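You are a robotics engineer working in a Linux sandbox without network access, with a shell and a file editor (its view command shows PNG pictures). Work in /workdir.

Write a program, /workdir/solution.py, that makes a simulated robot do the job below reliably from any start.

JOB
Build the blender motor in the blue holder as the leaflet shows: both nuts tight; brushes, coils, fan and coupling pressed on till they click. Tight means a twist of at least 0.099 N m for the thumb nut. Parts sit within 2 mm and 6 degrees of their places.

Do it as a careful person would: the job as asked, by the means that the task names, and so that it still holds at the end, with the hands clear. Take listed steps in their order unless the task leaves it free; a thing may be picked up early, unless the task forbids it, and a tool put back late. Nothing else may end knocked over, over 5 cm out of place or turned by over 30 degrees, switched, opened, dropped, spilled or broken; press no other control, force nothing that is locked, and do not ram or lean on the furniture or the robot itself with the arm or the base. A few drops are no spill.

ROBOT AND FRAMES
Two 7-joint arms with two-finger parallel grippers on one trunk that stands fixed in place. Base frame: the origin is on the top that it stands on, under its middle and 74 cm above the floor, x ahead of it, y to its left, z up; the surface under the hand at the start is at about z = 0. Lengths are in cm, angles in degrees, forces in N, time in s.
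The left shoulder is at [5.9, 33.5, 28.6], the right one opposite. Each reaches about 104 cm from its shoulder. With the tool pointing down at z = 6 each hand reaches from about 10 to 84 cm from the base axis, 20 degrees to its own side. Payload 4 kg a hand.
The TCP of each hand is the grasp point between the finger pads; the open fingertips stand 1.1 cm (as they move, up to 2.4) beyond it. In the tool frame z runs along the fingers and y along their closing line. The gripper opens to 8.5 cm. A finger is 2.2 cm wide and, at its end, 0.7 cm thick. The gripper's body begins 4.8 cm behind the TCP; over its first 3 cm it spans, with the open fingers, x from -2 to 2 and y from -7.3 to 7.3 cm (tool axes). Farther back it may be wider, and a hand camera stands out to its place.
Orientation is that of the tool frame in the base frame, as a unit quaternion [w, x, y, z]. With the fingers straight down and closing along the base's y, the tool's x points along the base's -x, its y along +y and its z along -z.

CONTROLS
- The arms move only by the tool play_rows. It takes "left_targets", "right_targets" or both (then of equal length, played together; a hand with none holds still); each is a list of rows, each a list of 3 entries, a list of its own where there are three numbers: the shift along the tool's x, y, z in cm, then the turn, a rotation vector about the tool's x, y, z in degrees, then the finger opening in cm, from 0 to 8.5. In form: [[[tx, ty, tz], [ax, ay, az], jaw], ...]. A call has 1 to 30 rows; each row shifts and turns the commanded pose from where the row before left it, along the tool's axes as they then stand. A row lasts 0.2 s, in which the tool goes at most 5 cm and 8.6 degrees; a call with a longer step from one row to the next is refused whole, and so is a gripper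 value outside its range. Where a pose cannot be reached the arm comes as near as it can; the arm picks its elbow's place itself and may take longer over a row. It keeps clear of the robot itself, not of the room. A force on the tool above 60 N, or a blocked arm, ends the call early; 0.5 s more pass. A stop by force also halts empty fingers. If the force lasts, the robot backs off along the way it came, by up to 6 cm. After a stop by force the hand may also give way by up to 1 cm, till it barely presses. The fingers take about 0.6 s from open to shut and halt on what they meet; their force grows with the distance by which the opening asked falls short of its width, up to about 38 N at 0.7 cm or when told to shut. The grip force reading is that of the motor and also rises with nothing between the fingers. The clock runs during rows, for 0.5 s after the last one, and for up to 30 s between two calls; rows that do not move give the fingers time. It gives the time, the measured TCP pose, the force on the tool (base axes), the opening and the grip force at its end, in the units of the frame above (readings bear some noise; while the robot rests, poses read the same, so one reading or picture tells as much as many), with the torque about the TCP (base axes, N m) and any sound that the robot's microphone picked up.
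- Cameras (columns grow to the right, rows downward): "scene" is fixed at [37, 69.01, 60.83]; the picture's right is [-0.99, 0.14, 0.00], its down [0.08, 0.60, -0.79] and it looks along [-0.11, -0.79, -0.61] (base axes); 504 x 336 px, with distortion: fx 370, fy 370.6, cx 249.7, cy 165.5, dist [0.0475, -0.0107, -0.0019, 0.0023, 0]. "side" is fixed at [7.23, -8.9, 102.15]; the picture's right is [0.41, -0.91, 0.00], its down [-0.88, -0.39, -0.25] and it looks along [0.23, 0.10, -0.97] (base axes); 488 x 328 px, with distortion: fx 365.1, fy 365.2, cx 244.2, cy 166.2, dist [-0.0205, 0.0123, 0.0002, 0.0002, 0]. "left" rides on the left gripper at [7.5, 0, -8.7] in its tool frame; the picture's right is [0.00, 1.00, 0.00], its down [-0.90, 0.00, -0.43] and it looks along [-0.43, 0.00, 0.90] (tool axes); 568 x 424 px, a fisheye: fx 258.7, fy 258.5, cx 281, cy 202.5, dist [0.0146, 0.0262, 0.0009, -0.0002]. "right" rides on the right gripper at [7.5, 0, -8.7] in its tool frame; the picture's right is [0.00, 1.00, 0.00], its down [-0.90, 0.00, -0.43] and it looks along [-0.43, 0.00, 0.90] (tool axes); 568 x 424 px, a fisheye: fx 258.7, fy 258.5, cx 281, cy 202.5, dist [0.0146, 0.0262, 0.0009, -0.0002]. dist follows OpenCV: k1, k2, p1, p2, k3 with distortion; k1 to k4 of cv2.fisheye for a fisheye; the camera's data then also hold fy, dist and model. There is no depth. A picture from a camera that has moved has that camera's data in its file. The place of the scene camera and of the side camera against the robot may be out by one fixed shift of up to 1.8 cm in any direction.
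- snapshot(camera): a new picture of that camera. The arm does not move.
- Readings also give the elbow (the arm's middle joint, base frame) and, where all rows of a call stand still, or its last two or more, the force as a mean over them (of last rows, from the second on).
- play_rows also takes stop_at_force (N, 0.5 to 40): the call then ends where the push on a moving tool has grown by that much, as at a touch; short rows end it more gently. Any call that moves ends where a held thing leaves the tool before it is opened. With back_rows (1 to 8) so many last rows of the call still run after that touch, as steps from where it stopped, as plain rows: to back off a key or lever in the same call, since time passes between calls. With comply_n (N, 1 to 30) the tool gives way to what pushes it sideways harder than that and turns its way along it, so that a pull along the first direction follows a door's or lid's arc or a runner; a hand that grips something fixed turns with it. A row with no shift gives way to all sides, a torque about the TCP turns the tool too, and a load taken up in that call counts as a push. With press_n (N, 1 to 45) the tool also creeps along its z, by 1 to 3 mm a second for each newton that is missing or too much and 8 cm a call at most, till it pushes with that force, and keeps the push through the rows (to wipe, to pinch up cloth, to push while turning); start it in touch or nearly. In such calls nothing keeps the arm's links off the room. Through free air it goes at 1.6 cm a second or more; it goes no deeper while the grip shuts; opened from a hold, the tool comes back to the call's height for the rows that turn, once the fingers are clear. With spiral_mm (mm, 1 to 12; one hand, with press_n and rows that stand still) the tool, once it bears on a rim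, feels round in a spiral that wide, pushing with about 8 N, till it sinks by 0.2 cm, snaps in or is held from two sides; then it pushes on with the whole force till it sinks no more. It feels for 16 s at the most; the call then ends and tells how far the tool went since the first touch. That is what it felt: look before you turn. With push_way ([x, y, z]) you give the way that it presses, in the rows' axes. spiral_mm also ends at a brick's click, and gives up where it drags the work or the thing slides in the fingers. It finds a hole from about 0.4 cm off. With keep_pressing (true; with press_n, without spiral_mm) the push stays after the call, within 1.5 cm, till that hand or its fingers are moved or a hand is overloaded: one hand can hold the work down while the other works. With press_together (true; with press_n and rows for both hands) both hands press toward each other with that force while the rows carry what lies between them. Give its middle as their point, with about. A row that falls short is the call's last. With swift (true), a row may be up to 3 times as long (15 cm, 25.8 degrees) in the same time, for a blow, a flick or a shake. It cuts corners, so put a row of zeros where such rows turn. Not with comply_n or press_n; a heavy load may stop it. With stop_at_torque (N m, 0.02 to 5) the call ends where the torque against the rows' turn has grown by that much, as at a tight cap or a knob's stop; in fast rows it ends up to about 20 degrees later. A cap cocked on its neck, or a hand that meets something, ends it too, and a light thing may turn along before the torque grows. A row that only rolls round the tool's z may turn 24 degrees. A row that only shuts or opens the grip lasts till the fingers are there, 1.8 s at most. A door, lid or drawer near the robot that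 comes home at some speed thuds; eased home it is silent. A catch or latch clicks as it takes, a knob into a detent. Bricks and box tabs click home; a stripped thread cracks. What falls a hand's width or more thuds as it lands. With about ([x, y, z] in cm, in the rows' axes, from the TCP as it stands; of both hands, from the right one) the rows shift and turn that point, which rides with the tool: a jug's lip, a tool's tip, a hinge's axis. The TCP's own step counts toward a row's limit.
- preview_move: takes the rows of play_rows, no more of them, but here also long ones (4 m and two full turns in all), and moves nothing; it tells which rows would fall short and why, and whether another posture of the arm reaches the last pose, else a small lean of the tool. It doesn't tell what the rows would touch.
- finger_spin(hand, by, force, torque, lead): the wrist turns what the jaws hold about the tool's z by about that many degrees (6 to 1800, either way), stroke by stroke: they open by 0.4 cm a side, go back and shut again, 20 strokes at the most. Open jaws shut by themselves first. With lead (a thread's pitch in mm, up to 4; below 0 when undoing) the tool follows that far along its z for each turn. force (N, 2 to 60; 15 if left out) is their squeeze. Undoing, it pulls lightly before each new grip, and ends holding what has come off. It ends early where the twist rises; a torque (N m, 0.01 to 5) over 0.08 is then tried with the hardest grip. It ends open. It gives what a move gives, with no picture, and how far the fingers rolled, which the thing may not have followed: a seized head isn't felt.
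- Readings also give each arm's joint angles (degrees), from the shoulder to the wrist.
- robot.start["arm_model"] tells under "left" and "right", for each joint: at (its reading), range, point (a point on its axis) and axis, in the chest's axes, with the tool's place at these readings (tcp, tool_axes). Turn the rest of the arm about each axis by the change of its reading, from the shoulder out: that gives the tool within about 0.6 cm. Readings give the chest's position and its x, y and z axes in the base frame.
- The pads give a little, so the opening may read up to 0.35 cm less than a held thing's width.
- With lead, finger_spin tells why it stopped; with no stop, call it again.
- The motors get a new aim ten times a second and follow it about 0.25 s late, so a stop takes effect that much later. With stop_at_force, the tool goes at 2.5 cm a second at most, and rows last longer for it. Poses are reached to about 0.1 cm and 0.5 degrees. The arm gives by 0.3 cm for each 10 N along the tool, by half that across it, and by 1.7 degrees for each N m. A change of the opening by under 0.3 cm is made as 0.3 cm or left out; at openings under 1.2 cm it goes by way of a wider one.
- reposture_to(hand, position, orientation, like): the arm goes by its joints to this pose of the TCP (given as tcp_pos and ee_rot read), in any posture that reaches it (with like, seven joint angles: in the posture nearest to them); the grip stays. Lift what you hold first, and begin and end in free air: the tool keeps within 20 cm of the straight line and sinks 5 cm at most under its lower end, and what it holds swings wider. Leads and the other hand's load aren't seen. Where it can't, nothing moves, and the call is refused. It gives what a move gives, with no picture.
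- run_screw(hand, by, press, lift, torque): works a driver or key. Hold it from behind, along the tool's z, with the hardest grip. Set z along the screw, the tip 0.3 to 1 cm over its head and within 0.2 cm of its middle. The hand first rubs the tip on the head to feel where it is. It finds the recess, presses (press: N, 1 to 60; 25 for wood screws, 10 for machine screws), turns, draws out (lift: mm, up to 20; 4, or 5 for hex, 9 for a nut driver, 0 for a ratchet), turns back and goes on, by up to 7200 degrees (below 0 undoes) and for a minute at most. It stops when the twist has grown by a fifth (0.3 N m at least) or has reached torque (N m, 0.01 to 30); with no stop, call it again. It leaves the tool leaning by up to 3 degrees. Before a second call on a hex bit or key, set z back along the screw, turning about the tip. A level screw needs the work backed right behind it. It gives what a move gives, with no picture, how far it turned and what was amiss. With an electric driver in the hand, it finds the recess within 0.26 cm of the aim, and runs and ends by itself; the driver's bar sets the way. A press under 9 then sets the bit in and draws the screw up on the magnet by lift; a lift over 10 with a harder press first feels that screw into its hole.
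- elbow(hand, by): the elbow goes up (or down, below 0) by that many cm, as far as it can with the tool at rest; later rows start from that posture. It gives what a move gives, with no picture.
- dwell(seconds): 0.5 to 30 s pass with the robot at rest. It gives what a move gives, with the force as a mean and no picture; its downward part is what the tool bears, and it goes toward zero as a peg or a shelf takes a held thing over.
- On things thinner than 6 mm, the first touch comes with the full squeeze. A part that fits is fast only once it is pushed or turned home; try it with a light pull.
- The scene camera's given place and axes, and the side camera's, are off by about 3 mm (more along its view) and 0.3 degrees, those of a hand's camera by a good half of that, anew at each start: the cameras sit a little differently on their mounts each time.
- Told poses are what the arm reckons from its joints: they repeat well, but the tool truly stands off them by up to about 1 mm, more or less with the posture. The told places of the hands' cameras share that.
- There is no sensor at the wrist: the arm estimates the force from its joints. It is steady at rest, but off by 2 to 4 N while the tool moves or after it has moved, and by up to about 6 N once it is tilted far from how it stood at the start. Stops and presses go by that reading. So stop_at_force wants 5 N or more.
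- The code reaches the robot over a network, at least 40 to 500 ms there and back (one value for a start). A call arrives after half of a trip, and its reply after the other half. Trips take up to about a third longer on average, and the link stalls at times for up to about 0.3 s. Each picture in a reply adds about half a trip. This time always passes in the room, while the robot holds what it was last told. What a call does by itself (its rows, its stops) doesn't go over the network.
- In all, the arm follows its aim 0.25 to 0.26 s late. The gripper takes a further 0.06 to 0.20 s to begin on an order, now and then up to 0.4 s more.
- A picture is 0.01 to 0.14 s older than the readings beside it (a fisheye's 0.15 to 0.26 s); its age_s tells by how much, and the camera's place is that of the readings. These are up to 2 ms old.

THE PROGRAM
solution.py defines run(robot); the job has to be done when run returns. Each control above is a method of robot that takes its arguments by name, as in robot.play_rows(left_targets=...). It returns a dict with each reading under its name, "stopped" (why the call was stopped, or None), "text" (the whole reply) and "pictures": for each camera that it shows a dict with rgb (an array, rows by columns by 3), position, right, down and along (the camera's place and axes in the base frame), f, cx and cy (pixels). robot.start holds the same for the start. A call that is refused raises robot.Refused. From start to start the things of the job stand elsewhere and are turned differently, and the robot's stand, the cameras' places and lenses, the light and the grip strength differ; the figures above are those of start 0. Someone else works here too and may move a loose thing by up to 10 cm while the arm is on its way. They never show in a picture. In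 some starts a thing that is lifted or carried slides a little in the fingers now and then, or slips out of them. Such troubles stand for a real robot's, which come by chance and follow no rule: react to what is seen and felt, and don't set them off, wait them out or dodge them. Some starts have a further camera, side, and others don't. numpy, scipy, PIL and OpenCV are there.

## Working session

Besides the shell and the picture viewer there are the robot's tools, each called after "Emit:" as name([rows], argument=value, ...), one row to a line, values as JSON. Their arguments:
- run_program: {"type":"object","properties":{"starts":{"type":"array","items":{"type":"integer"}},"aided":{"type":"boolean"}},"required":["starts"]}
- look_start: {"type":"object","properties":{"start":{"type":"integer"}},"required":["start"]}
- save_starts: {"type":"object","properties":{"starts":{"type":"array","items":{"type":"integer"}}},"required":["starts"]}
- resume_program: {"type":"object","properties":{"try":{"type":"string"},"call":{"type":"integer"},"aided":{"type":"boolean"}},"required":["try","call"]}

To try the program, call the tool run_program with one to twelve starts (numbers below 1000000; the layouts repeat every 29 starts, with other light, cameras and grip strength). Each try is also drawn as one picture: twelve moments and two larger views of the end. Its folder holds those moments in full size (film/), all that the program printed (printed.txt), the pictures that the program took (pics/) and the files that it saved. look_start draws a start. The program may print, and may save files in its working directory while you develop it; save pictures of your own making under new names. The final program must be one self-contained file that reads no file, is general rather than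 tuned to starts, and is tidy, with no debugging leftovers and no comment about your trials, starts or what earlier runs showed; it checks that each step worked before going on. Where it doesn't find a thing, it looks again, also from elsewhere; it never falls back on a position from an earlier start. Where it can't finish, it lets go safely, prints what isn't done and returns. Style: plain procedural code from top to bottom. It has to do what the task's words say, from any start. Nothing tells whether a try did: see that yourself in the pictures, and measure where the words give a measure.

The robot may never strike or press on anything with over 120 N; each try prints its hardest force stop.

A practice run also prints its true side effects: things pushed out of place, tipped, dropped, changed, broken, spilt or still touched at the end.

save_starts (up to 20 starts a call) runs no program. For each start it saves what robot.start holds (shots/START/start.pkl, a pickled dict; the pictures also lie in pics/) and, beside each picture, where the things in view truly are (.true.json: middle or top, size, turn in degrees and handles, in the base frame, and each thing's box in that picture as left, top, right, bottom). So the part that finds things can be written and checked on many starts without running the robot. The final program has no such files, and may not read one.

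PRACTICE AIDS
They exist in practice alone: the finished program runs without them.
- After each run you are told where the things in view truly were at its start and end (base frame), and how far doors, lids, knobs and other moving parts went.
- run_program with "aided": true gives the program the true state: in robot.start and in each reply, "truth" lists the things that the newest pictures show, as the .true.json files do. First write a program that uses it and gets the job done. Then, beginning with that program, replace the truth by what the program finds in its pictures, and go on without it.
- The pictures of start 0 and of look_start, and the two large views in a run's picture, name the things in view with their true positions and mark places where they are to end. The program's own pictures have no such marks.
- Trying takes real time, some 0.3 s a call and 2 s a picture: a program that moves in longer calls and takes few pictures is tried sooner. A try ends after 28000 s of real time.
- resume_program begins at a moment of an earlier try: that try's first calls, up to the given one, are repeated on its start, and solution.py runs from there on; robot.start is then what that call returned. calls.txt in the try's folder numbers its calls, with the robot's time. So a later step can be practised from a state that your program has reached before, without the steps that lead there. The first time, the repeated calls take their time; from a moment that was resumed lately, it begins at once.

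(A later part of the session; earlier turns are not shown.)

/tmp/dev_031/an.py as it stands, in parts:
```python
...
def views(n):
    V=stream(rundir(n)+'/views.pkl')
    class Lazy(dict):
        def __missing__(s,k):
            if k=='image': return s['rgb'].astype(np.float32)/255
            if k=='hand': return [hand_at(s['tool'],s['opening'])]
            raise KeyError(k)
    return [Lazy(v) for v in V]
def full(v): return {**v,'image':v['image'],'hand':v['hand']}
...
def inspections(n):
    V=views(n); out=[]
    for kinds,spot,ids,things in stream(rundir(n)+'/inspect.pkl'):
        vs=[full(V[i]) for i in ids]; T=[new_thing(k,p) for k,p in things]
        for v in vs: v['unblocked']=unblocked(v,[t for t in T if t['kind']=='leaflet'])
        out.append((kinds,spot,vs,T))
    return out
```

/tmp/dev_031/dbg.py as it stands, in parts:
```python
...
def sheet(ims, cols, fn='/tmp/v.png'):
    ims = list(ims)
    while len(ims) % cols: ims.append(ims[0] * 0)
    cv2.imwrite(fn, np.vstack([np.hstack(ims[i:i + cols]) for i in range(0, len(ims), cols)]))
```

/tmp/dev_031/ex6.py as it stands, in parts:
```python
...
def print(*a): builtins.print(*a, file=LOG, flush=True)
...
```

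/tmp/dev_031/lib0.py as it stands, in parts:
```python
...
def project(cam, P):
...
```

```bash
cd /workdir/dev; cat m9_job.py
```

```text
# ---------------------------------------------------------------- handling parts

# Where round its aim a hole is felt for: along the fingers' faces, and across them.
PROBES = [(0, 0), (0.11, 0), (-0.11, 0), (0.05, 0.1), (-0.05, -0.1), (-0.05, 0.1), (0.05, -0.1),
          (0.18, 0.1), (-0.18, -0.1), (-0.18, 0.1), (0.18, -0.1), (0, 0.2), (0, -0.2)]
PRESSES = (12, 18, 24, 30, 35, 40, 45)      # N, with which a part is pressed in turn till it clicks
STROKE = 70         # how far the fingers turn a nut at a time; the shaft leaves room for no more
TWIST = 0.13        # N m, which a nut must bear to count as tight


def check_grip(hand, view):
    """Follows the held part if the view shows that it has slid down in the fingers."""
    part = world['held'][hand]
    pose = view['tool'] @ part['in hand']
    lower, quality = fit(part['shape'], pose, [view], [0.03, 0.03, 0.3, 1, 1, 0.3], standing(), 14)
    drop, pixels = (pose - lower)[2, 3], np.diff([project(view, apply(where, part['shape']['middle'])) for where in (pose, lower)], axis=0)
    log('slid?', (lower - pose)[:3, 3], pixels, quality)  #dbg
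    log_grip(hand, view, pose, quality)  #dbg
    if quality > SEEN and drop > 0.1 and np.linalg.norm(pixels) > 1.6:
        part['pose'] = shift(z=-drop) @ pose
        part['in hand'] = inverse(view['tool']) @ part['pose']


def take(part, plan):
    """Picks a part up."""
    hand, (width, wide), hold = plan['hand'], plan['widths'], plan['twin'] @ plan['hold']
    set_jaw(hand, wide)
    travel(hand, approach(part['pose'] @ hold))
    glide(hand, part['pose'] @ hold @ shift(z=1.5 - BACK_OFF))
    views = two_views(hand)
    if not refit(part, views, usual_slack(part)):
        forget(part)
        raise Trouble('the %s is not where it was' % part['kind'])
    if not all_in_place(views, part):
        raise Trouble('something near the %s has moved' % part['kind'])
    glide(hand, part['pose'] @ hold @ shift(z=-3))
    reached = any(glide(hand, part['pose'] @ hold, stop_at_force=7) for _ in range(2))      # the force reading may stop it once in free air
    if reached:
        refit(part, views + [look(hand)], np.array(usual_slack(part)) / 2, 4)
        set_jaw(hand, 0)
    if not (reached and width - 0.5 < opening(hand) < width + 0.2):
        set_jaw(hand, wide)
        draw_back(hand, -tool(hand)[:3, 2], BACK_OFF)
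        forget(part)
        raise Trouble('the fingers did not get hold of the %s' % part['kind'])
    # The closing fingers square the part up and centre it between them.
    off_aim = (inverse(tool(hand)) @ part['pose'] @ hold)[:3, 3] * [1, 0, 1]
    part.update({'in hand': frame(off_aim) @ inverse(plan['hold']), 'width': width, 'wide': wide, 'clicked': False, 'pushes': 0})
    world['held'][hand], world['clicks'] = part, 0
    draw_back(hand, Z, 1.5)


def bring(hand, goal, host=None, short=0.0):
    """Lowers the held part to a goal, or to so much short of it. If the goal lies in a host, it follows where that is seen."""
    part, origin = world['held'][hand], host or {'pose': frame()}
    place = inverse(origin['pose']) @ goal

    def tool_at(height, aside=0 * Z):
        return frame(aside + height * Z) @ origin['pose'] @ place @ inverse(part['in hand'])

    mouth = next((height for height in np.arange(12, 0, -0.2) if clearance({**part, 'pose': shift(z=height) @ goal}, standing(), 0.2) < 0.15), 0) + 0.4
    tolerance = max(0.15, (mouth - short - 0.6) / 4) if host else 0.8
    # A brush comes in from the outside, so that it does not land on the commutator.
    outward = 0.4 * unit((goal - origin['pose'])[:3, 3] * [1, 1, 0]) * (host is not None and part['kind'] == 'brush')
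    travel(hand, [tool_at(max(mouth + 2, 14 - goal[2, 3]) if host else 4, outward), tool_at(0)])
    for count in (1, 3, len(PROBES)):
        glide(hand, tool_at(mouth + 0.9, outward))
        views = two_views(hand)
        check_grip(hand, views[-1])
        if host and not refit(host, views, [0.15, 0.15, 0, 0, 0, 0.5]):
            raise Trouble('the %s is not where it was' % host['kind'])
        glide(hand, tool_at(mouth, outward), stop_at_force=6)
        for along, across in PROBES[:count]:
            aside = along * np.cross(tool(hand)[:3, 1], Z) + across * tool(hand)[:3, 1]
            if aside.any() or outward.any():
                glide(hand, tool_at(mouth, aside), stop_at_force=6)
            glide(hand, tool_at(short, aside), 0.5, stop_at_force=5)
            if host and part['kind'] == 'coupling':
                # It binds as soon as it meets the shaft, so only a push shows whether it is going on.
                press(hand, PRESSES[:2])
            left = (part['pose'] - origin['pose'] @ place)[2, 3] - short
            log_truth(part)  #dbg
            log('left', (part['pose'] - origin['pose'] @ place)[:3, 3] - short * Z, 'mouth', mouth, along, across)  #dbg
            if left < tolerance:
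                return
            glide(hand, tool_at(mouth, aside), 1.0)
    raise Trouble('the %s did not go in' % part['kind'])


def press(hand, forces):
    """Presses straight down with one force after the other, till something clicks."""
    start = world['aim'][hand]
    for force in forces:
        if not world['clicks']:
            now = tool(hand)
            back = ((start - now)[:3, 3] * [1, 1, 0]) @ now[:3, :3], rotation_between(now, start)
            play(hand, [back] + still(5), press_n=force, push_way=(-now[2, :3]).tolist())
            if world['held'][hand]: log_truth(world['held'][hand])  #dbg
    world['aim'][hand] = tool(hand)


def let_go(hand, expected, rise=0.0):
    """Opens the fingers, draws back and sees where the part has come to rest. Its height is known but for the rise."""
    part, world['held'][hand] = world['held'][hand], None
    log_truth(part)  #dbg
    set_jaw(hand, part['wide'] - 0.1)
    part['pose'] = expected
    draw_back(hand, -tool(hand)[:3, 2], 4)
    see_again(hand, part, rise)


def see_again(hand, part, rise):
    """Looks where a part has come to rest, unless a click has told that."""
    if not part.get('clicked'):
        views = two_views(hand)
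        if not refit(part, views, [0.08, 0.08, rise, 0, 0, 3] if rise else usual_slack(part)):
            forget(part)
        all_in_place(views, part)
    log_truth(part)  #dbg


def set_down(hand, goal):
    """Leaves the held part on the mat, or the rotor in its stand."""
    part = world['held'][hand]
    in_stand = part['kind'] == 'rotor' and goal[2, 2] > 0.9
    bring(hand, goal, world['stand'] if in_stand else None, 0.04)
    let_go(hand, goal if in_stand else shift(z=-lowest({**part, 'pose': goal})) @ goal)


def put_aside(hand):
    """Sets down what a hand is left holding: upright if that can be done, else lying, else on what is right under it."""
    part = world['held'][hand]
    hold, widths = inverse(part['in hand']), (part['width'], part['wide'])
    draw_back(hand, Z, 1.5)
    for attitude in ATTITUDES:
        places = np.array(upright_places(part) if attitude[2, 2] > 0.9 else free_places(part, attitude)).reshape(-1, 1, 4, 4)
        places, _ = reachable((places @ twins(part['kind'])).reshape(-1, 4, 4), hold, 65)
        for drop in DROPS + (1.1,):
            _, goal, _ = best_stance(hand, shift(z=drop) @ places, [(hold, 1)], widths, standing(), np.inf)
            if goal is not None:
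                return set_down(hand, goal)
    glide(hand, shift(z=-lowest(part)) @ world['aim'][hand], 1.0, stop_at_force=5)
    let_go(hand, part['pose'])


def reach_over(part, tips, width, sweep=0):
    """Takes a hand over a part in the motor, its fingertips to the handiest of some poses that count from the part's foot."""
    def tool_at(tip):
        return frame(part['pose'][:3, 3], world['holder']['pose'][:3, :3]) @ tip @ shift(z=fingertips(width)) @ DOWN

    def route(tip):
        return approach(tool_at(tip)) + [tool_at(tip) @ turn(Z, yaw) for yaw in (sweep, 0, -sweep)]

    hand, tip = min(product(HANDS, tips), key=lambda option: best_posture(option[0], route(option[1]))[0]
                    + 50 * (not hand_fits(tool_at(option[1]), (width, width), standing(part))))
    set_jaw(hand, width)
    travel(hand, route(tip))
    glide(hand, tool_at(tip) @ shift(z=-3.5))
    if not refit(part, two_views(hand), [0.1, 0.1, 0.1, 0, 0, 0]):
        forget(part)
        raise Trouble('the %s is not where it was' % part['kind'])
    if not glide(hand, tool_at(tip), stop_at_force=7):
        draw_back(hand, Z, 4)
        raise Trouble('the fingers met something over the %s' % part['kind'])
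    return hand


def push_home(part, other):
    """Presses a part home with the fingertips. If it is a brush, the other one may click with it."""
    over = shift(z=part['shape']['skin'][:, 2].max() + 0.4)
    if part['kind'] == 'brush':
        # The plate rocks under one brush alone. So there is a finger on each, and the one on this brush is a little lower.
        side = np.sign(apply(inverse(world['holder']['pose']), middle(part))[1])
        hand = reach_over(part, [over @ shift(y=-side * SLOT) @ turn(X, -side * 2.5) @ turn(Z, yaw) for yaw in (0, 180)], 3.1)
    else:
        hand = reach_over(part, [over @ turn(Z, yaw) for yaw in range(0, 360, 90)], 1.3 if part['kind'] in ('fan', 'bearing') else 0)
    world['clicks'] = 0
    press(hand, PRESSES if part['kind'] in CLICKING else (8,))
    part['clicked'], part['pushes'] = world['clicks'] > 0, part.get('pushes', 0) + 1
    if other is not None and world['clicks'] > 1:
        other['clicked'] = True
    draw_back(hand, Z, 3)
    see_again(hand, part, 0.2)


def tighten(nut):
    """Screws a nut down till it has twice running borne the twist, and ends with a stroke as hard as the fingers can make it."""
    seat = (world['holder']['pose'] - nut['pose'])[2, 3] + 9.0
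    hand = reach_over(nut, [shift(z=max(seat + 0.9, 0.4)) @ turn(Z, yaw) for yaw in (0, 180)], 2.1, STROKE / 2)
    middle_of_stroke, stops = world['aim'][hand], 0

    def stroke(torque):
        glide(hand, middle_of_stroke @ turn(Z, -STROKE / 2))
        reply = act('finger_spin', hand=hand, by=STROKE, force=38, torque=torque, lead=0.8)
        log_truth(nut)  #dbg
        world['aim'][hand] = tool(hand)
        return 'twist' in str(reply['stopped'])

    for _ in range(45):
        stops = stops + 1 if stroke(TWIST) else 0
        if stops == 2:
            stroke(2 * TWIST)
            break
    nut['tight'], nut['pose'] = stops == 2, shift(z=seat) @ nut['pose']
    glide(hand, middle_of_stroke)
    draw_back(hand, Z, 3)
    see_again(hand, nut, 0.2)


# ---------------------------------------------------------------- the job

def shift_part(part):
    """Moves a part to where it is easier to take. Returns whether there is a way."""
    plan = plan_regrip(part)
    if plan:
        take(part, plan)
        set_down(plan['hand'], plan['goal'])
    return bool(plan)


def fit_part(part, place, short):
    """Takes an upright part to its place in the motor. Returns whether there is a way."""
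    kind, holder = part['kind'], world['holder']
    above = shift(z=0 if kind in CLICKING else short)
    plan = plan_move(part, holder['pose'] @ above @ place @ twins(kind), [0], 33)
    if plan:
        hand, place = plan['hand'], inverse(holder['pose'] @ above) @ plan['goal']
        take(part, plan)
        bring(hand, holder['pose'] @ above @ place, holder, short - above[2, 3])
        if kind in CLICKING and kind != 'brush':
            press(hand, PRESSES)
            log('pressed', (part['pose'] - holder['pose'] @ place)[:3, 3], world['clicks'])  #dbg
        part['clicked'], seat = kind in CLICKING and world['clicks'] > 0, holder['pose'] @ place
        stays_up = kind in CLICKING + ('nut',) and not part['clicked']
        let_go(hand, shift(z=stays_up * max((part['pose'] - seat)[2, 3], 0)) @ seat, 0.2)
    return bool(plan)


def in_the_way(part, *but):
    """The loose parts that lie on this part, or in the holder."""
    return [other for other in loose(part, *but) if np.linalg.norm((middle(other) - middle(world['holder']))[:2]) < 5
            or (separation(other, part) < 0.15 and middle(other)[2] > middle(part)[2])]


def occupant(kind, place):
    """The part of this kind that stands at a place in the motor or just over it, or None."""
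    for part in standing():
        x, y, z = (inverse(world['holder']['pose'] @ place) @ part['pose'])[:3, 3]
        if part['kind'] == kind and part['pose'][2, 2] > 0.94 and np.hypot(x, y) < 0.4 and -0.5 < z < 1.1:
            return part
    return None


def fetch(kind, place, short, *but):
    """Does the next thing that brings a loose part of this kind nearer to a place in the motor."""
    if not any(part['kind'] == kind for part in loose(*but)):
        search_bench(kind)
    parts, goal = [part for part in loose(*but) if part['kind'] == kind], world['holder']['pose'] @ place
    if not parts:
        raise Stuck('no %s was found' % kind)
    part = min(parts, key=lambda part: distance(part['pose'], goal) - 100 * part['pose'][2, 2])
    neighbours = [other for other in sorted(loose(part, *but), key=lambda other: separation(other, part)) if separation(other, part) < 6]
    if not (any(shift_part(other) for other in in_the_way(part, *but)) or (part['pose'][2, 2] > 0.94 and fit_part(part, place, short))
            or shift_part(part) or any(shift_part(other) for other in neighbours)):
        forget(part)
        raise Trouble('there is no way to take the %s' % kind)


def seated(part, goal):
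    """Whether a part has clicked, or else is down at its goal and has been tightened or pushed as its kind needs."""
    pushes = 2 if part['kind'] in CLICKING else int(part['kind'] == 'bearing')
    worked = part.get('tight') if part['kind'] == 'nut' else part.get('pushes', 0) >= pushes
    return part.get('clicked') or (worked and (part['pose'] - goal)[2, 3] < 0.3)


def advance(kind, place, short):
    """Does the next thing that a step of the leaflet needs. Returns whether the step is done."""
    for hand in HANDS:
        if world['held'][hand] is not None:
            put_aside(hand)
    search_near()
    goal, part = world['holder']['pose'] @ place, occupant(kind, place)
    other = occupant(kind, turn(Z, 180) @ place) if kind == 'brush' else None
    if part is None:
        fetch(kind, place, short, other)
    elif seated(part, goal):
        part['pose'] = frame(goal[:3, 3], part['pose'][:3, :3])
        part['place'] = inverse(world['holder']['pose']) @ part['pose']
        return True
    elif kind == 'nut':
        tighten(part)
    elif kind == 'brush' and other is None:
        fetch(kind, turn(Z, 180) @ place, short, part)
    elif kind in CLICKING + ('bearing',) and part.get('pushes', 0) < 2:
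        push_home(part, other)
    else:
        fetch(kind, place, short, other)
    return False


def build_step(kind, position, short):
    """Fits one part, and tries again if something goes wrong."""
    troubles = Counter()
    for attempt in range(25):
        log('=== step', kind, attempt, 'call', CALLS[0]); save(kind, position)  #dbg
        try:
            if advance(kind, shift(*position), short):
                return
        except (Trouble, world['robot'].Refused) as trouble:
            log('TROUBLE', trouble)  #dbg
            world['failed'].append(world['errand'])
            troubles[str(trouble)] += 1
            if troubles[str(trouble)] == 6:
                raise Stuck(trouble)
    raise Stuck('the %s did not stay in its place' % kind)


def begin(robot):
    """Raises the hands and finds the things on the bench."""
    world.update(robot=robot, reading=robot.start, things=[new_thing('trunk', frame())], lost=[], inspected=[], failed=[], clicks=0,
                 held=dict.fromkeys(HANDS), jaw=dict.fromkeys(HANDS, 8.5))
    world['aim'] = {hand: tool(hand) for hand in HANDS}
    world['mount'] = {hand: inverse(tool(hand)) @ camera_pose(robot.start['pictures'][hand]) for hand in HANDS}
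    for hand in HANDS:
        glide(hand, raised(hand, tool(hand), 42), 4.0)
    views = survey(STATIONS[0])
    calibrate('left', views[:len(STATIONS[0])])
    calibrate('right', views[len(STATIONS[0]):])
    find_fixtures(views)
    search_near()
    follow_up(views)
    if missing():
        follow_up(survey(STATIONS[1]))


def run(robot):
    steps, faults = list(STEPS), []
    try:
        begin(robot)
        while steps:
            build_step(*steps[0])
            steps.pop(0)
    except Stuck as reason:
        faults = [str(reason)] + ['the %s is not fitted' % kind for kind, _, _ in steps]
    for hand in HANDS:
        with suppress(Trouble):
            if world['held'][hand] is not None:
                put_aside(hand)
        with suppress(Trouble):
            park(hand)
    faults += ['the %s did not click' % part['kind'] for part in world['things'] if 'place' in part and part['kind'] in CLICKING and not part.get('clicked')]
    print('Not done: ' + '; '.join(faults) if faults else 'The motor is built.')
```

```bash
cd /workdir/runs; ls 033_start187 | head -30; grep -n -E "bridge" 033_start187/log.txt | cut -c1-220 | head -90
```

```text
calls.txt
film
film.png
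inspect.pkl
log.txt
pics
printed.txt
solution.py
views.pkl
world123.pkl
world148.pkl
world184.pkl
world216.pkl
world252.pkl
world289.pkl
world322.pkl
world360.pkl
world403.pkl
world442.pkl
world481.pkl
world512.pkl
world545.pkl
world580.pkl
world598.pkl
world618.pkl
world85.pkl
62:fit bridge [0, 1, 2, 3, 4, 5, 6, 7] [84.42 -0.5   0.4 ] moved [ 0.05 -0.19  0.  ] [-0.   -0.   -0.22] q 0.646
391:fit bridge [45, 46] [84.34 -0.5   0.4 ] moved [-0.08  0.   -0.  ] [ 0.    0.   -0.32] q 0.579
604:   wider bridge 0.48 0.479 [-0. -0. -0.]
605:fit bridge [73, 74] [84.35 -0.57  0.4 ] moved [ 0.01 -0.07  0.  ] [ 0.   -0.    0.55] q 0.48
933:=== step bridge 0 call 598
934:plan bridge ('right', array([ 5.32,  0.  , 30.  ,  0.  ,  1.  ,  0.9 ]), 'to', array([55., 10.,  7.]), array([ 0., -0.,  1.]))
949:fit bridge [119, 120] [84.29 -0.43  0.4 ] moved [-0.06  0.14 -0.  ] [-0.   -0.    0.34] q 0.666
953:fit bridge [119, 120, 121] [84.32 -0.44  0.4 ] moved [ 0.03 -0.02 -0.  ] [-0.   -0.   -0.19] q 0.657
957:forget bridge [84.33 -0.38 18.6 ]
958:TROUBLE the bridge slipped out
959:=== step bridge 1 call 618
980:   ? guess bridge 0.0
981:outline bridge 0.33 [86.13 -1.28  0.4 ] 177.0
982:outline bridge 0.33 [86.13 -1.28  0.4 ] 177.0
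983:   ? bridge True [ 0. -0.  1.] [86.11 -1.17  1.55] match 0.1 q 0.373 0.423
984:   ? bridge False [-0.25 -0.13  0.96] [85.66 -0.53 -0.37] match 0.163 q 0.345 -0.724
985:   ? bridge True [-1.  0. -0.] [85.36  0.53  3.29] match 0.112 q 0.339 0.394
986:   ? bridge False [-1. -0.  0.] [85.33  0.11  0.6 ] match 0.119 q 0.333 -0.799
987:   ? bridge True [ 0.  1. -0.] [84.64  0.71  3.2 ] match 0.113 q 0.343 0.399
988:   ? bridge False [ 0.06  0.98 -0.2 ] [86.86 -0.39 -0.76] match 0.209 q 0.468 -1.322
989:   ? bridge True [ 0.  0. -1.] [85.47  0.02  1.55] match 0.103 q 0.325 0.377
990:   ? bridge False [ 0.02 -0.33 -0.95] [85.83 -0.86 -0.36] match 0.199 q 0.412 -0.536
1008:outline bridge 0.359 [86.17 -1.34  0.4 ] 177.0
1022:outline bridge 0.426 [86.17 -1.34  0.4 ] 177.0
1023:outline bridge 0.426 [86.17 -1.34  0.4 ] 177.0
1024:   ? bridge True [0. 0. 1.] [86.13 -1.19  1.55] match 0.1 q 0.368 0.418
1025:   ? bridge False [-0.  0.  1.] [85.43 -0.74 -1.14] match 0.174 q 0.0 -1.107
1026:   ? bridge True [-1. -0. -0.] [86.87 -3.14  3.29] match 0 q 0.363 0.363
1027:   ? bridge False [-0.94 -0.03  0.33] [85.92 -0.77 -0.34] match 0.212 q 0.362 -1.306
1028:   ? bridge True [ 0.  1. -0.] [85.98 -2.83  3.2 ] match 0.049 q 0.34 0.365
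1029:   ? bridge False [-0.27  0.92 -0.28] [86.66 -0.34 -1.65] match 0.196 q 0.401 -1.869
1030:   ? bridge True [-0. -0. -1.] [85.77 -0.5   1.55] match 0.115 q 0.326 0.384
1031:   ? bridge False [ 0.  0. -1.] [86.65 -0.46 -0.91] match 0.153 q 0.0 -1.004
1045:outline bridge 0.237 [88.  -2.6  0.4] 141.0
1046:outline bridge 0.237 [88.  -2.6  0.4] 141.0
1047:   ? bridge True [0. 0. 1.] [88.   -2.62  1.55] match 0.1 q 0.35 0.392
1048:   ? bridge False [-0.21 -0.01  0.98] [88.66 -4.19  1.06] match 0.022 q 0.328 -0.042
1049:   ? bridge True [-1.  0.  0.] [85.62 -3.29  3.29] match 0 q 0.333 0.333
1050:   ? bridge False [-1.  0. -0.] [88.26 -5.12  0.41] match 0.009 q 0.356 -0.928
1051:   ? bridge True [0. 1. 0.] [86.35 -3.63  3.2 ] match 0.02 q 0.308 0.318
1052:   ? bridge False [0.31 0.94 0.16] [88.1  -5.29  0.04] match 0.031 q 0.366 -1.061
1053:   ? bridge True [ 0. -0. -1.] [88.72 -4.19  1.55] match 0 q 0.314 0.189
1054:   ? bridge False [ 0.24  0.08 -0.97] [88.97 -4.68  1.14] match 0.043 q 0.306 0.115
1072:outline bridge 0.202 [71.3 -4.2  0.4] 30.0
1073:outline bridge 0.202 [71.3 -4.2  0.4] 30.0
1074:   ? bridge True [-0.  0.  1.] [71.19 -4.27  1.55] match 0.1 q 0.279 0.247
1075:   ? bridge False [ 0.35 -0.73  0.59] [70.27 -5.24  1.43] match 0 q 0.315 -0.099
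1076:   ? bridge True [-1.  0. -0.] [71.86 -5.68  3.29] match 0 q 0.291 0.17
1077:   ? bridge False [-0.94 -0.2  -0.27] [69.09 -4.52 -0.64] match 0 q 0.478 -1.361
1078:   ? bridge True [-0.  1. -0.] [70.5  -5.67  3.2 ] match 0 q 0.282 0.282
1079:   ? bridge False [-0.07  0.98 -0.19] [68.84 -4.25  0.63] match 0 q 0.361 -0.84
1080:   ? bridge True [ 0.  0. -1.] [69.19 -5.34  1.55] match 0 q 0.242 0.117
1081:   ? bridge False [ 0.38  0.47 -0.8 ] [69.28 -5.44  0.97] match 0 q 0.255 -0.405
1097:outline bridge 0.236 [86.3 -1.2  0.4] 174.0
1098:outline bridge 0.355 [86.1 -1.3  0.4] 177.0
1099:   ? bridge True [0. 0. 1.] [86.09 -1.17  1.55] match 0.1 q 0.367 0.417
1100:   ? bridge False [0.24 0.01 0.97] [85.92 -0.09 -1.17] match 0.23 q 0.0 -1.425
1101:   ? bridge True [-1.  0.  0.] [86.03  0.45  3.29] match 0.127 q 0.312 0.375
1102:   ? bridge False [-1. -0. -0.] [85.79 -0.76 -0.45] match 0.081 q 0.326 -1.351
1103:   ? bridge True [-0.  1.  0.] [86.19  0.42  3.2 ] match 0.117 q 0.337 0.396
1104:   ? bridge False [-0.18  0.97 -0.19] [87.2   0.73  0.49] match 0.15 q 0.33 -0.89
1105:   ? bridge True [-0.  0. -1.] [85.14  0.24  1.55] match 0.154 q 0.336 0.413
1106:   ? bridge False [-0. -0. -1.] [86.31 -0.11 -0.63] match 0.212 q 0.293 -0.541
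1128:outline bridge 0.465 [86.  -1.1  0.4] 174.0
1129:outline bridge 0.465 [86.  -1.1  0.4] 174.0
1130:   ? bridge True [0. 0. 1.] [86.13 -1.01  1.55] match 0.1 q 0.319 0.369
1131:   ? bridge False [-0.  0.  1.] [85.62 -0.65 -1.44] match 0.104 q 0.0 -1.293
1132:   ? bridge True [-1.  0. -0.] [84.64  0.05  3.29] match 0.056 q 0.245 0.273
1133:   ? bridge False [-0.95 -0.31  0.08] [85.55 -0.37  0.64] match 0.171 q 0.34 -0.734
1134:   ? bridge True [-0.  1. -0.] [84.08  0.63  3.2 ] match 0.06 q 0.236 0.266
1135:   ? bridge False [-0.09  0.94 -0.32] [85.67  0.38 -0.22] match 0.132 q 0.322 -1.244
1136:   ? bridge True [ 0. -0. -1.] [84.79  0.44  1.55] match 0.051 q 0.23 0.255
1137:   ? bridge False [-0.19  0.11 -0.97] [84.91  0.09 -0.11] match 0.117 q 0.276 -0.485
1177:outline bridge 0.416 [86.29 -1.15  0.4 ] 171.0
1197:outline bridge 0.194 [60.5  9.9  0.6] 177.0
1198:outline bridge 0.194 [60.5  9.9  0.6] 177.0
1199:   ? bridge True [-0.  0.  1.] [60.43  9.83  1.75] match 0.1 q 0.268 0.068
1200:   ? bridge False [0.07 0.23 0.97] [59.16 11.41 -0.85] match 0 q 0.302 -0.882
1201:   ? bridge True [-1.  0.  0.] [59.22  9.42  3.48] match 0 q 0.265 -0.01
1202:   ? bridge False [-1.  0.  0.] [59.81 10.85 -1.13] match 0 q 0.243 -1.813
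1203:   ? bridge True [-0.  1.  0.] [58.28 10.45  3.42] match 0 q 0.246 -0.076
1204:   ? bridge False [ 0.  1. -0.] [60.19 10.69 -0.86] match 0 q 0.39 -1.489
1205:   ? bridge True [-0.  0. -1.] [59.45 11.14  1.74] match 0 q 0.27 0.015
1206:   ? bridge False [ 0.22  0.34 -0.91] [59.66 10.94 -0.14] match 0 q 0.268 -0.758
1224:outline bridge 0.165 [ 43.5 -15.4   0. ] 3.0
1225:outline bridge 0.165 [ 43.5 -15.4   0. ] 3.0
1226:   ? bridge True [ 0. -0.  1.] [ 43.59 -15.41   1.17] match 0.1 q 0.271 0.222
1227:   ? bridge False [0. 0. 1.] [ 45.92 -18.39   0.39] match 0.229 q 0.229 -0.088
1228:   ? bridge True [-1.  0. -0.] [ 44.75 -20.29   2.89] match 0.181 q 0.266 0.356
1229:   ? bridge False [-0.94  0.21 -0.26] [ 45.07 -17.81   0.68] match 0.143 q 0.259 -0.848
```

```bash
cd /workdir/runs; sed -n 933,982p 033_start187/log.txt | cut -c1-330; cat 033_start187/printed.txt; ls 033_start187/film
```

```text
=== step bridge 0 call 598
plan bridge ('right', array([ 5.32,  0.  , 30.  ,  0.  ,  1.  ,  0.9 ]), 'to', array([55., 10.,  7.]), array([ 0., -0.,  1.]))
   . 599 t904 play r 2  [ 17.88 -77.21  49.47] F [ 0. -1. -2.] w 6.48 0.0   
   . 600 t905 play l 4  [54.57 10.02 19.95] F [ 0. -1. -1.] w 3.08 0.0   
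   . 601 t908 repo l 0  [51.78 33.01 49.48] F [-0. -1. -1.] w 3.08 0.1 [ -7  16 -11  55   3 100  -2]  
   . 602 t910 repo l 0  [42.33 61.06 49.43] F [ 1. -2. -1.] w 3.08 0.1 [-41  15  -4  55   1 100  -1]  
   . 603 t912 repo l 0  [17.83 77.22 49.54] F [ 0. -1. -1.] w 3.08 0.1 [-73  15   4  55  -1 100   1]  
   . 604 t915 repo r 0  [ 42.29 -60.87  49.47] F [-2. -0. -3.] w 6.48 0.0 [-36  15   2  55   0 100   0]  
   . 605 t918 repo r 0  [ 51.8  -32.98  49.49] F [-2. -1. -4.] w 6.48 0.1 [  0  15   0  55   0 100   0]  
   . 606 t920 repo r 0  [ 73.11 -20.76  31.28] F [-2. -1. -3.] w 6.48 0.1 [ 15  40   2  50   7  72 -18]  
   . 607 t922 repo r 0  [80.76 -0.63  8.14] F [-0. -1. -4.] w 6.48 0.0 [ 30  65   7  47  11  42 -34]  
   . 608 t923 play r 2  [81.56 -0.66  6.85] F [-0. -1. -3.] w 6.48 0.1   
   . 609 t924 play r 3  [81.65 -4.67  6.83] F [-1.  0. -1.] w 6.48 0.0   
   . view 119 right
   . 611 t926 play r 3  [81.5  -0.68  6.77] F [-0. -1. -1.] w 6.48 0.0   
   . view 120 right
fit bridge [119, 120] [84.29 -0.43  0.4 ] moved [-0.06  0.14 -0.  ] [-0.   -0.    0.34] q 0.666
   . 613 t927 play r 2  [82.24 -0.49  5.49] F [-3. -1. -4.] w 6.48 0.0   
   . 614 t929 play r 3 {'stop_at_force': 7} [83.72 -0.48  2.9 ] F [-1. -0. -3.] w 6.48 0.0   
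   . view 121 right
fit bridge [119, 120, 121] [84.32 -0.44  0.4 ] moved [ 0.03 -0.02 -0.  ] [-0.   -0.   -0.19] q 0.657
   . 616 t931 play r 2  [83.73 -0.49  2.92] F [-1. -0. -3.] w 5.6 36.8   
   . 617 t932 play r 3  [83.73 -0.48  4.43] F [-2.  0. -3.] w 5.6 36.7   
   . 618 t934 play r 5  [83.73 -0.4  19.97] F [-2. -1. -1.] w 0.0 29.3  stopped in row 5 (right hand): the held thing left the tool; the commanded pose is now the measured one stopped in row 5 (right hand): the held thing left the tool; the commanded pose is now the measured one
forget bridge [84.33 -0.38 18.6 ]
TROUBLE the bridge slipped out
=== step bridge 1 call 618
vantage [84.33 -0.38  1.  ] (np.float64(10.635036836605453), 'left')
   . 619 t936 play l 2  [17.87 77.23 49.52] F [ 0. -1. -0.] w 8.52 0.0   
   . 620 t938 repo r 0  [ 72.87 -20.    37.56] F [-2. -2. -2.] w 0.0 30.3 [ 17  40   7  38   3  82 -12]  
   . 621 t941 repo r 0  [ 51.83 -32.94  49.51] F [ 1. -1. -1.] w 0.0 29.7 [  6  15  10  55  -3 100   2]  
   . 622 t944 repo r 0  [ 42.28 -60.82  49.48] F [-0. -1. -2.] w 0.0 29.4 [-33  15   8  55  -2 100   2]  
   . 623 t946 repo r 0  [ 17.86 -77.24  49.51] F [-2.  1. -1.] w 0.0 29.8 [-74  15   2  55  -1 100   1]  
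   . 624 t949 repo l 0  [42.27 60.88 49.46] F [-0.  0.  0.] w 8.52 0.0 [-37  15   2  55   0 100   1]  
   . 625 t951 repo l 0  [51.8  32.94 49.47] F [-1.  0.  0.] w 8.52 0.0 [ -1  15  -1  55   0 100   0]  
   . 626 t954 repo l 0  [71.81 18.33 31.24] F [-1. -1.  1.] w 8.52 0.0 [ 10  38  12  57 -27  69  25]  
   . 627 t956 repo l 0  [84.21 11.16 10.38] F [-1. -1.  1.] w 8.52 0.1 [ 22  61  26  58 -54  39  50]  
   . view 122 left
   . 629 t957 play l 2  [84.21 11.22 10.32] F [-1. -1.  0.] w 8.52 0.1   
   . 630 t960 repo l 0  [70.39  7.6   5.7 ] F [-1. -2. -0.] w 8.52 0.0 [ 36  53  29  93 -90  26  87]  
   . view 123 left
   . 632 t961 play l 2  [70.43  7.62  5.69] F [-1. -2. -0.] w 8.52 0.0   
   . 633 t962 play l 2  [70.43  7.64  9.  ] F [-1. -1.  0.] w 8.52 0.1   
   . 634 t965 repo l 0  [68.67  0.82  6.16] F [-1. -0. -1.] w 8.52 0.1 [ 32  52  14  80 -36  25  36]  
   . 635 t968 repo l 0  [74.17 -6.09 10.32] F [-2. -0.  0.] w 8.52 0.1 [27 55 -5 68 10 22 -6]  
   . view 124 left
fit white tray [122, 123, 124] [79.23  4.39  0.  ] moved [-0.02  0.08  0.  ] [ 0.   -0.   -0.09] q 0.56
   ? guess bridge 0.0
outline bridge 0.33 [86.13 -1.28  0.4 ] 177.0
outline bridge 0.33 [86.13 -1.28  0.4 ] 177.0
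Not done: no bridge was found; the bridge is not fitted; the bearing is not fitted; the nut is not fitted; the nut is not fitted; the coil is not fitted; the coil is not fitted; the fan is not fitted; the coupling is not fitted
00_0s.png
01_51s.png
02_107s.png
03_170s.png
04_285s.png
05_464s.png
06_708s.png
07_920s.png
08_1139s.png
09_1334s.png
10_1643s.png
11_1957s.png
```

```bash
cd /workdir/dev; cat dbg.py; cat > /tmp/a.py <<'E'
from an import *
I=inspections('033_start187')
print([(k,s.round(1),[v['id'] for v in vs]) for k,s,vs,T in I][:6])
V=views('033_start187')
kinds,spot,vs,T=[i for i in I if i[0]==['bridge']][0]
ims=[]
for v in [full(V[i]) for i in (119,120,121)]+vs:
    c=project(v,np.array([85.5,-0.8,1.5])).astype(int)
    im=(v['rgb']); x0=np.clip(c[0]-70,0,568-140); y0=np.clip(c[1]-70,0,424-140)
    ims.append(cv2.resize(im[y0:y0+140,x0:x0+140],None,fx=3.5,fy=3.5,interpolation=cv2.INTER_CUBIC))
sheet(ims,3)
E
PYTHONPATH=. python3 /tmp/a.py
```

```text
import pickle, numpy as np, cv2, sys, json, glob
np.set_printoptions(precision=3, suppress=True, linewidth=170)
def mkview(pic, fix=None):
    return {'image': pic['rgb'].astype(np.float32)/255, 'pose': camera_pose(pic) if fix is None else camera_pose(pic) @ fix, 'focal': np.array([pic['f'], pic['fy']]), 'centre': np.array([pic['cx'], pic['cy']]), 'dist': pic['dist'], 'hand': []}
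def overlay(view, things, P=None, size=None, n=400, others=(), gamma=0.8, text=''):
    if P is None: P = middle(things[0])
    if size is None: size = 2.5 * things[0]['shape']['reach']
    c = view['pose'][:3, 3]; d = unit(P - c)
    r = unit(np.cross(view['pose'][:3, 1], d)); dn = np.cross(d, r)
    if dn[2] > 0.05: r, dn = -r, -dn
    g = (np.arange(n) - (n - 1) / 2) / n * size
    im = sample(view['image'], project(view, P + g[None, :, None] * r + g[:, None, None] * dn))
    im = (np.clip(im, 0, 1)[:, :, ::-1] ** gamma * 255).astype(np.uint8).copy()
    D = np.linalg.norm(P - c)
    for t in things:
        e = visible_edges(t['shape'], t['pose'], view, list(others) + [u for u in things if u is not t])
        q = apply(t['pose'], e[:, :3]) - c; q = q * (D / (q @ d))[:, None]
        for a, b in zip(q @ r, q @ dn):
            cv2.circle(im, (int(round((a / size * n + (n - 1) / 2) * 16)), int(round((b / size * n + (n - 1) / 2) * 16))), 14, (255, 0, 255), -1, cv2.LINE_AA, 4)
    cv2.putText(im, text, (3, 14), 0, 0.45, (0, 255, 255), 1, cv2.LINE_AA)
    return im
def sheet(ims, cols, fn='/tmp/v.png'):
    ims = list(ims)
    while len(ims) % cols: ims.append(ims[0] * 0)
    cv2.imwrite(fn, np.vstack([np.hstack(ims[i:i + cols]) for i in range(0, len(ims), cols)]))Traceback (most recent call last):
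  File "/tmp/a.py", line 1, in <module>
    from an import *
  File "/workdir/dev/an.py", line 3, in <module>
    exec(''.join(open(f).read() for f in sorted(__import__('glob').glob(_d+'m[0-9]*_*.py')))+open(_d+'dbg.py').read())
    ~~~~^^^^^^^^^^^^^^^^^^^^^^^^^^^^^^^^^^^^^^^^^^^^^^^^^^^^^^^^^^^^^^^^^^^^^^^^^^^^^^^^^^^^^^^^^^^^^^^^^^^^^^^^^^^^^^
  File "<string>", line 10, in <module>
ModuleNotFoundError: No module named 'cv2'
```

```bash
cd /workdir/dev; PYTHONPATH=.:$PYTHONPATH python3 /tmp/a.py
```

```text
[(['brush', 'coil'], array([62.4, 21.1,  0.6]), [8, 9, 10]), (['brush', 'coil'], array([49.2, 13.6,  1.9]), [11, 12, 13]), (['coil'], array([28.2, -9.8,  0.6]), [14, 15, 16]), (['coil'], array([ 20.4, -12.5,   0.6]), [17, 18, 19]), (['bridge'], array([84.3, -0.4,  1. ]), [122, 123, 124]), (['bridge'], array([86.2, -1.3,  1.4]), [128, 129, 130])]
```

View /tmp/v.png

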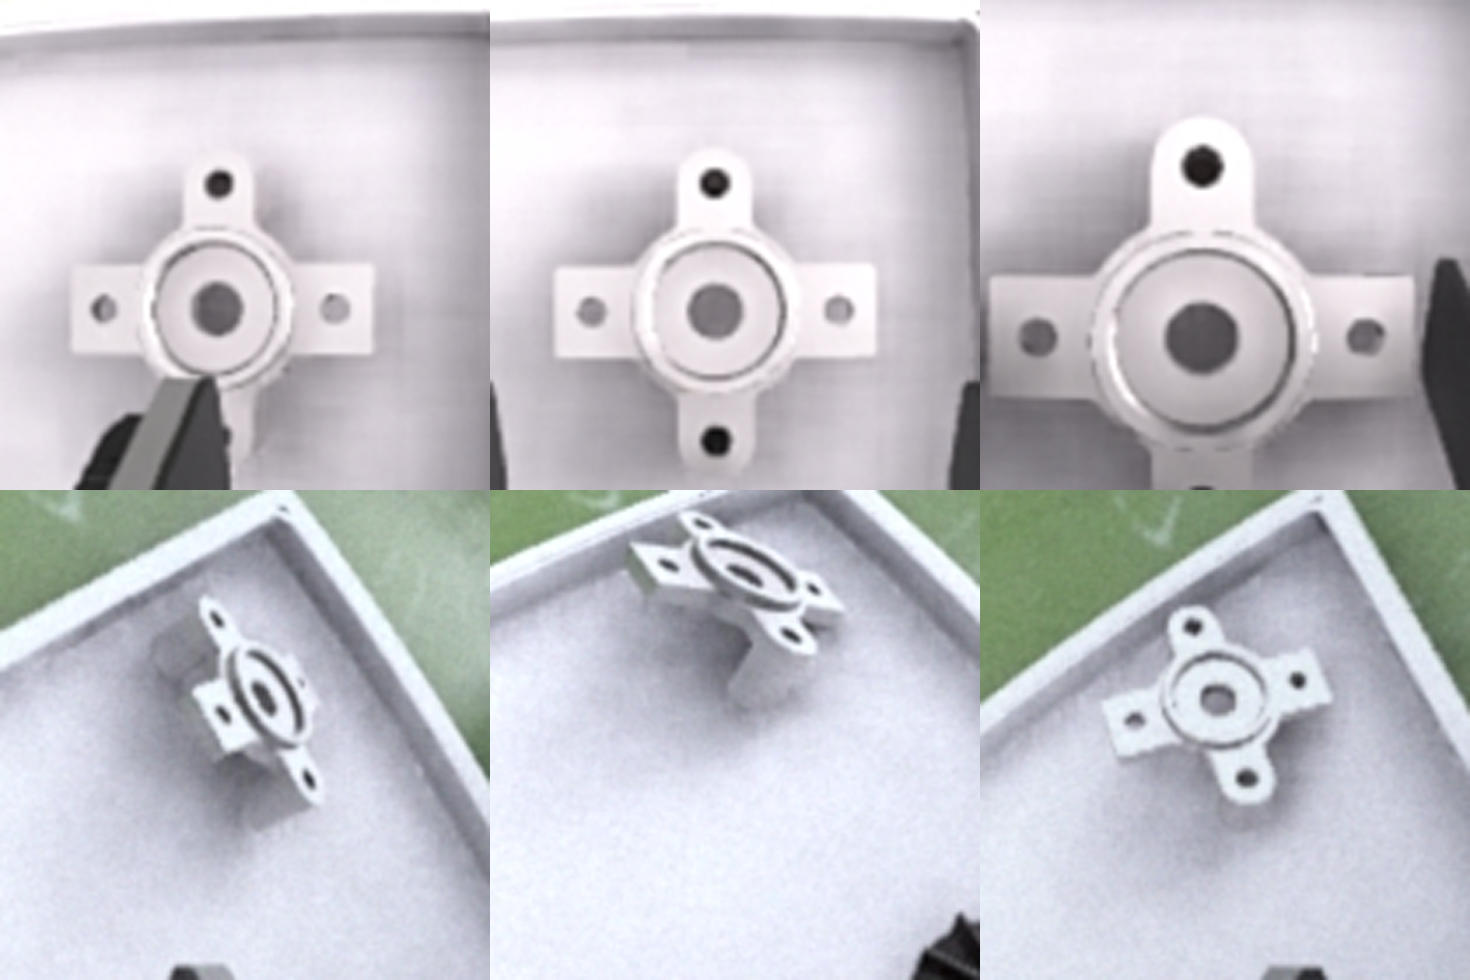

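```bash
cd /workdir/runs; for d in 02[5-9]_* 03*_*; do [ -f $d/log.txt ] || continue; n=$(grep -c TROUBLE $d/log.txt); echo "$d $(tail -1 $d/printed.txt | cut -c1-60) | $(grep -E 'TROUBLE|refused' $d/log.txt | cut -c1-70 | sort | uniq -c | tr -s ' ' | tr '\n' ';' | cut -c1-330)"; done
```

```text
025_start1 Not fitted: coil, fan, coupling |  1 TROUBLE the left hand found no way; 10 TROUBLE the right hand found no way; 8 TROUBLE there is no room for the coil; 27 refused it found no way there; nothing moved;
025_start11 Not fitted: coil, fan, coupling |  1 TROUBLE the coil is not where it was; 9 TROUBLE the fingers met something over the coil; 1 TROUBLE the left hand found no way; 5 refused it found no way there; nothing moved;
026_start11 <run_path>.Trouble: the nut is not where it was | 
027_start0 The motor is built. |  1 refused it found no way there; nothing moved [ -97. -53.8 -145.4 7; 1 refused it found no way there; nothing moved [-107. -51.6 -145. 5;
027_start1 Not fitted: long spacer, long spacer, stator, short spacer,  |  1 TROUBLE the long spacer did not go in; 1 TROUBLE the long spacer is not where it was; 11 TROUBLE the right hand found no way; 12 TROUBLE there is no room for the long spacer; 12 refused it found no way there; nothing moved [ -76.6 -14.9 -100.2 5; 12 refused it found no way there; nothing moved [ -80.8 -15.9 -101.4 5; 12 refus
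027_start11 Not fitted: coil, coil, fan, coupling |  1 TROUBLE the long spacer is not where it was; 1 TROUBLE the right hand found no way; 13 TROUBLE there is no room for the coil; 1 refused it found no way there; nothing moved [ -92.8 -34.9 -133. 8; 1 refused it found no way there; nothing moved [ -93.7 -40.3 -139.1 7; 1 refused it found no way there; nothing moved [-109.5 -46.5
027_start13 Not fitted: brush, brush, bridge, bearing, nut, nut, coil, c |  1 TROUBLE the brush did not go in; 6 TROUBLE the fingers met something over the brush; 1 TROUBLE the right hand found no way; 1 refused it found no way there; nothing moved [ -99.5 -47.8 -142. 9; 1 refused it found no way there; nothing moved [ 29.5 -23.2 78.8 84.5 ; 9 refused it found no way there; nothing moved [-60. -13.8 -9
027_start2 Not fitted: brush, brush, bridge, bearing, nut, nut, coil, c |  2 TROUBLE the brush did not go in; 1 TROUBLE the brush is not where it was; 1 TROUBLE the left hand found no way; 9 TROUBLE there is no room for the brush; 1 refused it found no way there; nothing moved [ 28. 33.5 -39.3 7; 1 refused it found no way there; nothing moved [ 28.1 32.5 -43.6 6; 1 refused it found no way there; nothi
027_start3 Not fitted: stator, short spacer, short spacer, rotor, plate |  1 TROUBLE the left hand found no way; 14 TROUBLE there is no room for the stator; 1 refused it found no way there; nothing moved [ 54. 42.7 -34.6 6; 1 refused it found no way there; nothing moved [ 55. 44.3 -29.9 6; 1 refused it found no way there; nothing moved [ 55.2 42.3 -39.1 4; 1 refused it found no way there; nothing move
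027_start5 Not fitted: brush, brush, bridge, bearing, nut, nut, coil, c |  1 TROUBLE the left hand found no way; 10 TROUBLE the right hand found no way; 13 TROUBLE there is no room for the brush; 1 refused it found no way there; nothing moved [ -1.6 43.2 -39.8 6; 1 refused it found no way there; nothing moved [ -1.6 43.9 -49.6 4; 1 refused it found no way there; nothing moved [ 12.4 44.4 -19.2 7; 1 re
027_start7 Not fitted: brush, brush, bridge, bearing, nut, nut, coil, c |  12 TROUBLE the left hand found no way;
028_start0  | 
029_start1 Not fitted: brush, bridge, bearing, nut, nut, coil, coil, fa |  6 TROUBLE the fingers met something over the brush;
029_start13 Not fitted: brush, brush, bridge, bearing, nut, nut, coil, c |  1 TROUBLE something near the long spacer has moved; 12 TROUBLE the fingers met something over the brush;
029_start2 Not fitted: brush, brush, bridge, bearing, nut, nut, coil, c |  2 TROUBLE the fingers did not get hold of the brush; 5 TROUBLE the fingers met something over the brush;
029_start7 Not fitted: brush, brush, bridge, bearing, nut, nut, coil, c |  12 TROUBLE the fingers met something over the brush;
030_start1 The motor is built. |  1 TROUBLE the long spacer is not where it was;
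030_start13 Not fitted: coupling |  1 TROUBLE the coil did not go in; 24 TROUBLE there is no way to take the coupling;
030_start2 Not fitted: coil, fan, coupling |  1 TROUBLE the brush slipped out; 1 TROUBLE the coil did not go in; 1 TROUBLE the coil slipped out;
030_start7 The motor is built. |  8 TROUBLE the coil did not go in;
031_start116 The motor is built. |  1 TROUBLE the coupling is not where it was; 1 TROUBLE the fingers did not get hold of the brush;
031_start119 Not done: the plate is not fitted; the brush is not fitted;  |  1 TROUBLE the plate did not go in; 24 TROUBLE there is no room for the plate;
031_start121 The motor is built. |  1 TROUBLE the fingers did not get hold of the brush; 1 TROUBLE the long spacer is not where it was;
031_start127 The motor is built. | 
031_start128 Not done: the short spacer is not fitted; the rotor is not f |  1 TROUBLE the short spacer slipped out;
031_start142 Not done: the brush is not fitted; the brush is not fitted;  |  21 TROUBLE no brush was found; 1 TROUBLE something near the short spacer has moved; 2 TROUBLE the brush slipped out; 8 TROUBLE the plate is not where it was;
032_start119 The motor is built. |  1 TROUBLE the brush is not where it was;
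032_start128 Not done: the right hand found no way; the brush is not fitt |  1 TROUBLE something near the coil has moved; 6 TROUBLE the right hand found no way;
032_start142 The motor is built. | 
032_start149 The motor is built. | 
032_start151 The motor is built. | 
032_start153 The motor is built. | 
033_start128 The motor is built. |  1 TROUBLE something near the brush has moved; 2 TROUBLE the left hand found no way;
033_start176 The motor is built. |  1 TROUBLE the fingers did not get hold of the short spacer;
033_start183 The motor is built. | 
033_start184 The motor is built. |  1 TROUBLE the fingers did not get hold of the coil;
033_start187 Not done: no bridge was found; the bridge is not fitted; the |  1 TROUBLE the bridge slipped out; 1 refused it found no way there; nothing moved [ 86.6 33.6 -11.2 35.8 ; 1 refused it found no way there; nothing moved [ 86.6 37.4 -10.3 44.1 ;
033_start188 The motor is built. |  1 TROUBLE the fingers did not get hold of the coil;
033_start189 The motor is built. |  1 TROUBLE the fingers did not get hold of the long spacer;
033_start190 The motor is built. | 
033_start191 The motor is built. |  1 TROUBLE the brush slipped out;
033_start192 The motor is built. |  1 TROUBLE the fingers did not get hold of the short spacer;
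033_start193 The motor is built. |  1 TROUBLE the fingers did not get hold of the brush;
033_start194 The motor is built. | 
```

```bash
cd /workdir/runs; for d in 02[5-9]_* 03*_*; do [ -f $d/log.txt ] || continue; grep -B4 "slipped out" $d/log.txt | grep -v "view\|TROUBLE" | cut -c1-110 | sed "s/^/$d /"; done | head -90
```

```text
030_start2    . 551 t842 play l 6  [68.06 17.37 19.98] F [ 0.  0. -0.] w 1.72 36.5   
030_start2    . 552 t845 repo l 0  [56.89 24.31 12.53] F [-0.  0.  0.] w 1.72 37.0 [ 16  50   2  66   9  81 -81]  
030_start2    . 553 t846 repo l 0  [54.91 23.44 13.18] F [-1.  1. -0.] w 0.0 29.8 [  9  46  -1  72  -2  77 -72] stopped (
030_start2 forget brush [54.15 23.2  10.79]
030_start2 --
030_start2 grip coil 244 moved [-0.01 -0.01 -0.  ] q 0.231 | wide [-0.11 -0.03  0.08] [-0.02  0.13  0.01] q 0.286 | true 
030_start2    . 1337 t2429 play l 5  [34.46  4.56 20.06] F [-0.  0. -2.] w 1.76 18.1   
030_start2    . 1338 t2429 repo l 0  [34.46  4.55 20.03] F [-0.  0. -2.] w 0.0 26.1 [ 37  30  -9  89   2  76 -11] stopped
030_start2 forget coil [33.32  5.29 17.94]
031_start128    . 343 t566 play l 11  [ 29.04 -27.99  36.03] F [-0. -0.  1.] w 1.2 37.3   
031_start128    . 344 t568 repo l 0  [ 30.5  -17.39  37.06] F [ 0.  1. -0.] w 1.2 37.8 [ 40  34 -34  55   5  87  42]  
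031_start128    . 345 t570 repo l 0  [ 27.83 -11.09  36.9 ] F [0. 0. 2.] w 0.0 30.2 [ 26  27 -49  71   8  81  44] stopped (
031_start128 forget short spacer [ 27.31 -12.    34.79]
031_start142    . 1449 t2675 play r 3  [4.84 8.1  4.15] F [ 2.  1. -0.] w 1.6 35.4   
031_start142    . 1450 t2677 play r 5  [ 4.79  8.1  20.  ] F [1. 0. 0.] w 1.6 35.3   
031_start142    . 1451 t2679 repo r 0  [33.09 -3.22 19.61] F [ 3. -1. -0.] w 0.0 26.5 [ 43  27  -2  95  -4  69 -21] stopped
031_start142 forget brush [33.13 -3.2  17.56]
031_start142 --
031_start142    . 1620 t2989 play l 2  [ 28.89 -11.08   4.07] F [ 3. -3. -1.] w 1.68 35.7   
031_start142    . 1621 t2991 play l 4  [ 28.88 -11.1   14.02] F [ 0. -1. -1.] w 1.68 36.0   
031_start142    . 1622 t2993 repo l 0  [ 26.87 -10.41  11.19] F [ 2. -0.  0.] w 0.0 26.9 [62 58  2 58 -5 96 46] stopped (le
031_start142 forget brush [26.1  -9.4   9.04]
033_start187    . 616 t931 play r 2  [83.73 -0.49  2.92] F [-1. -0. -3.] w 5.6 36.8   
033_start187    . 617 t932 play r 3  [83.73 -0.48  4.43] F [-2.  0. -3.] w 5.6 36.7   
033_start187    . 618 t934 play r 5  [83.73 -0.4  19.97] F [-2. -1. -1.] w 0.0 29.3  stopped in row 5 (right hand): the hel
033_start187 forget bridge [84.33 -0.38 18.6 ]
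033_start191    . 477 t820 repo l 0  [40.82 31.03  9.  ] F [-2. -2. -2.] w 1.73 36.5 [-2 50 -7 86  3 82 -5]  
033_start191    . 478 t821 play l 2  [40.8  31.02  6.63] F [-3. -2.  0.] w 1.73 37.1   
033_start191    . 479 t822 play l 3  [40.81 31.01  3.94] F [-2. -1. -0.] w 0.0 31.4  stopped in row 3 (left hand): the held
033_start191 forget brush [39.   31.01  2.06]
```

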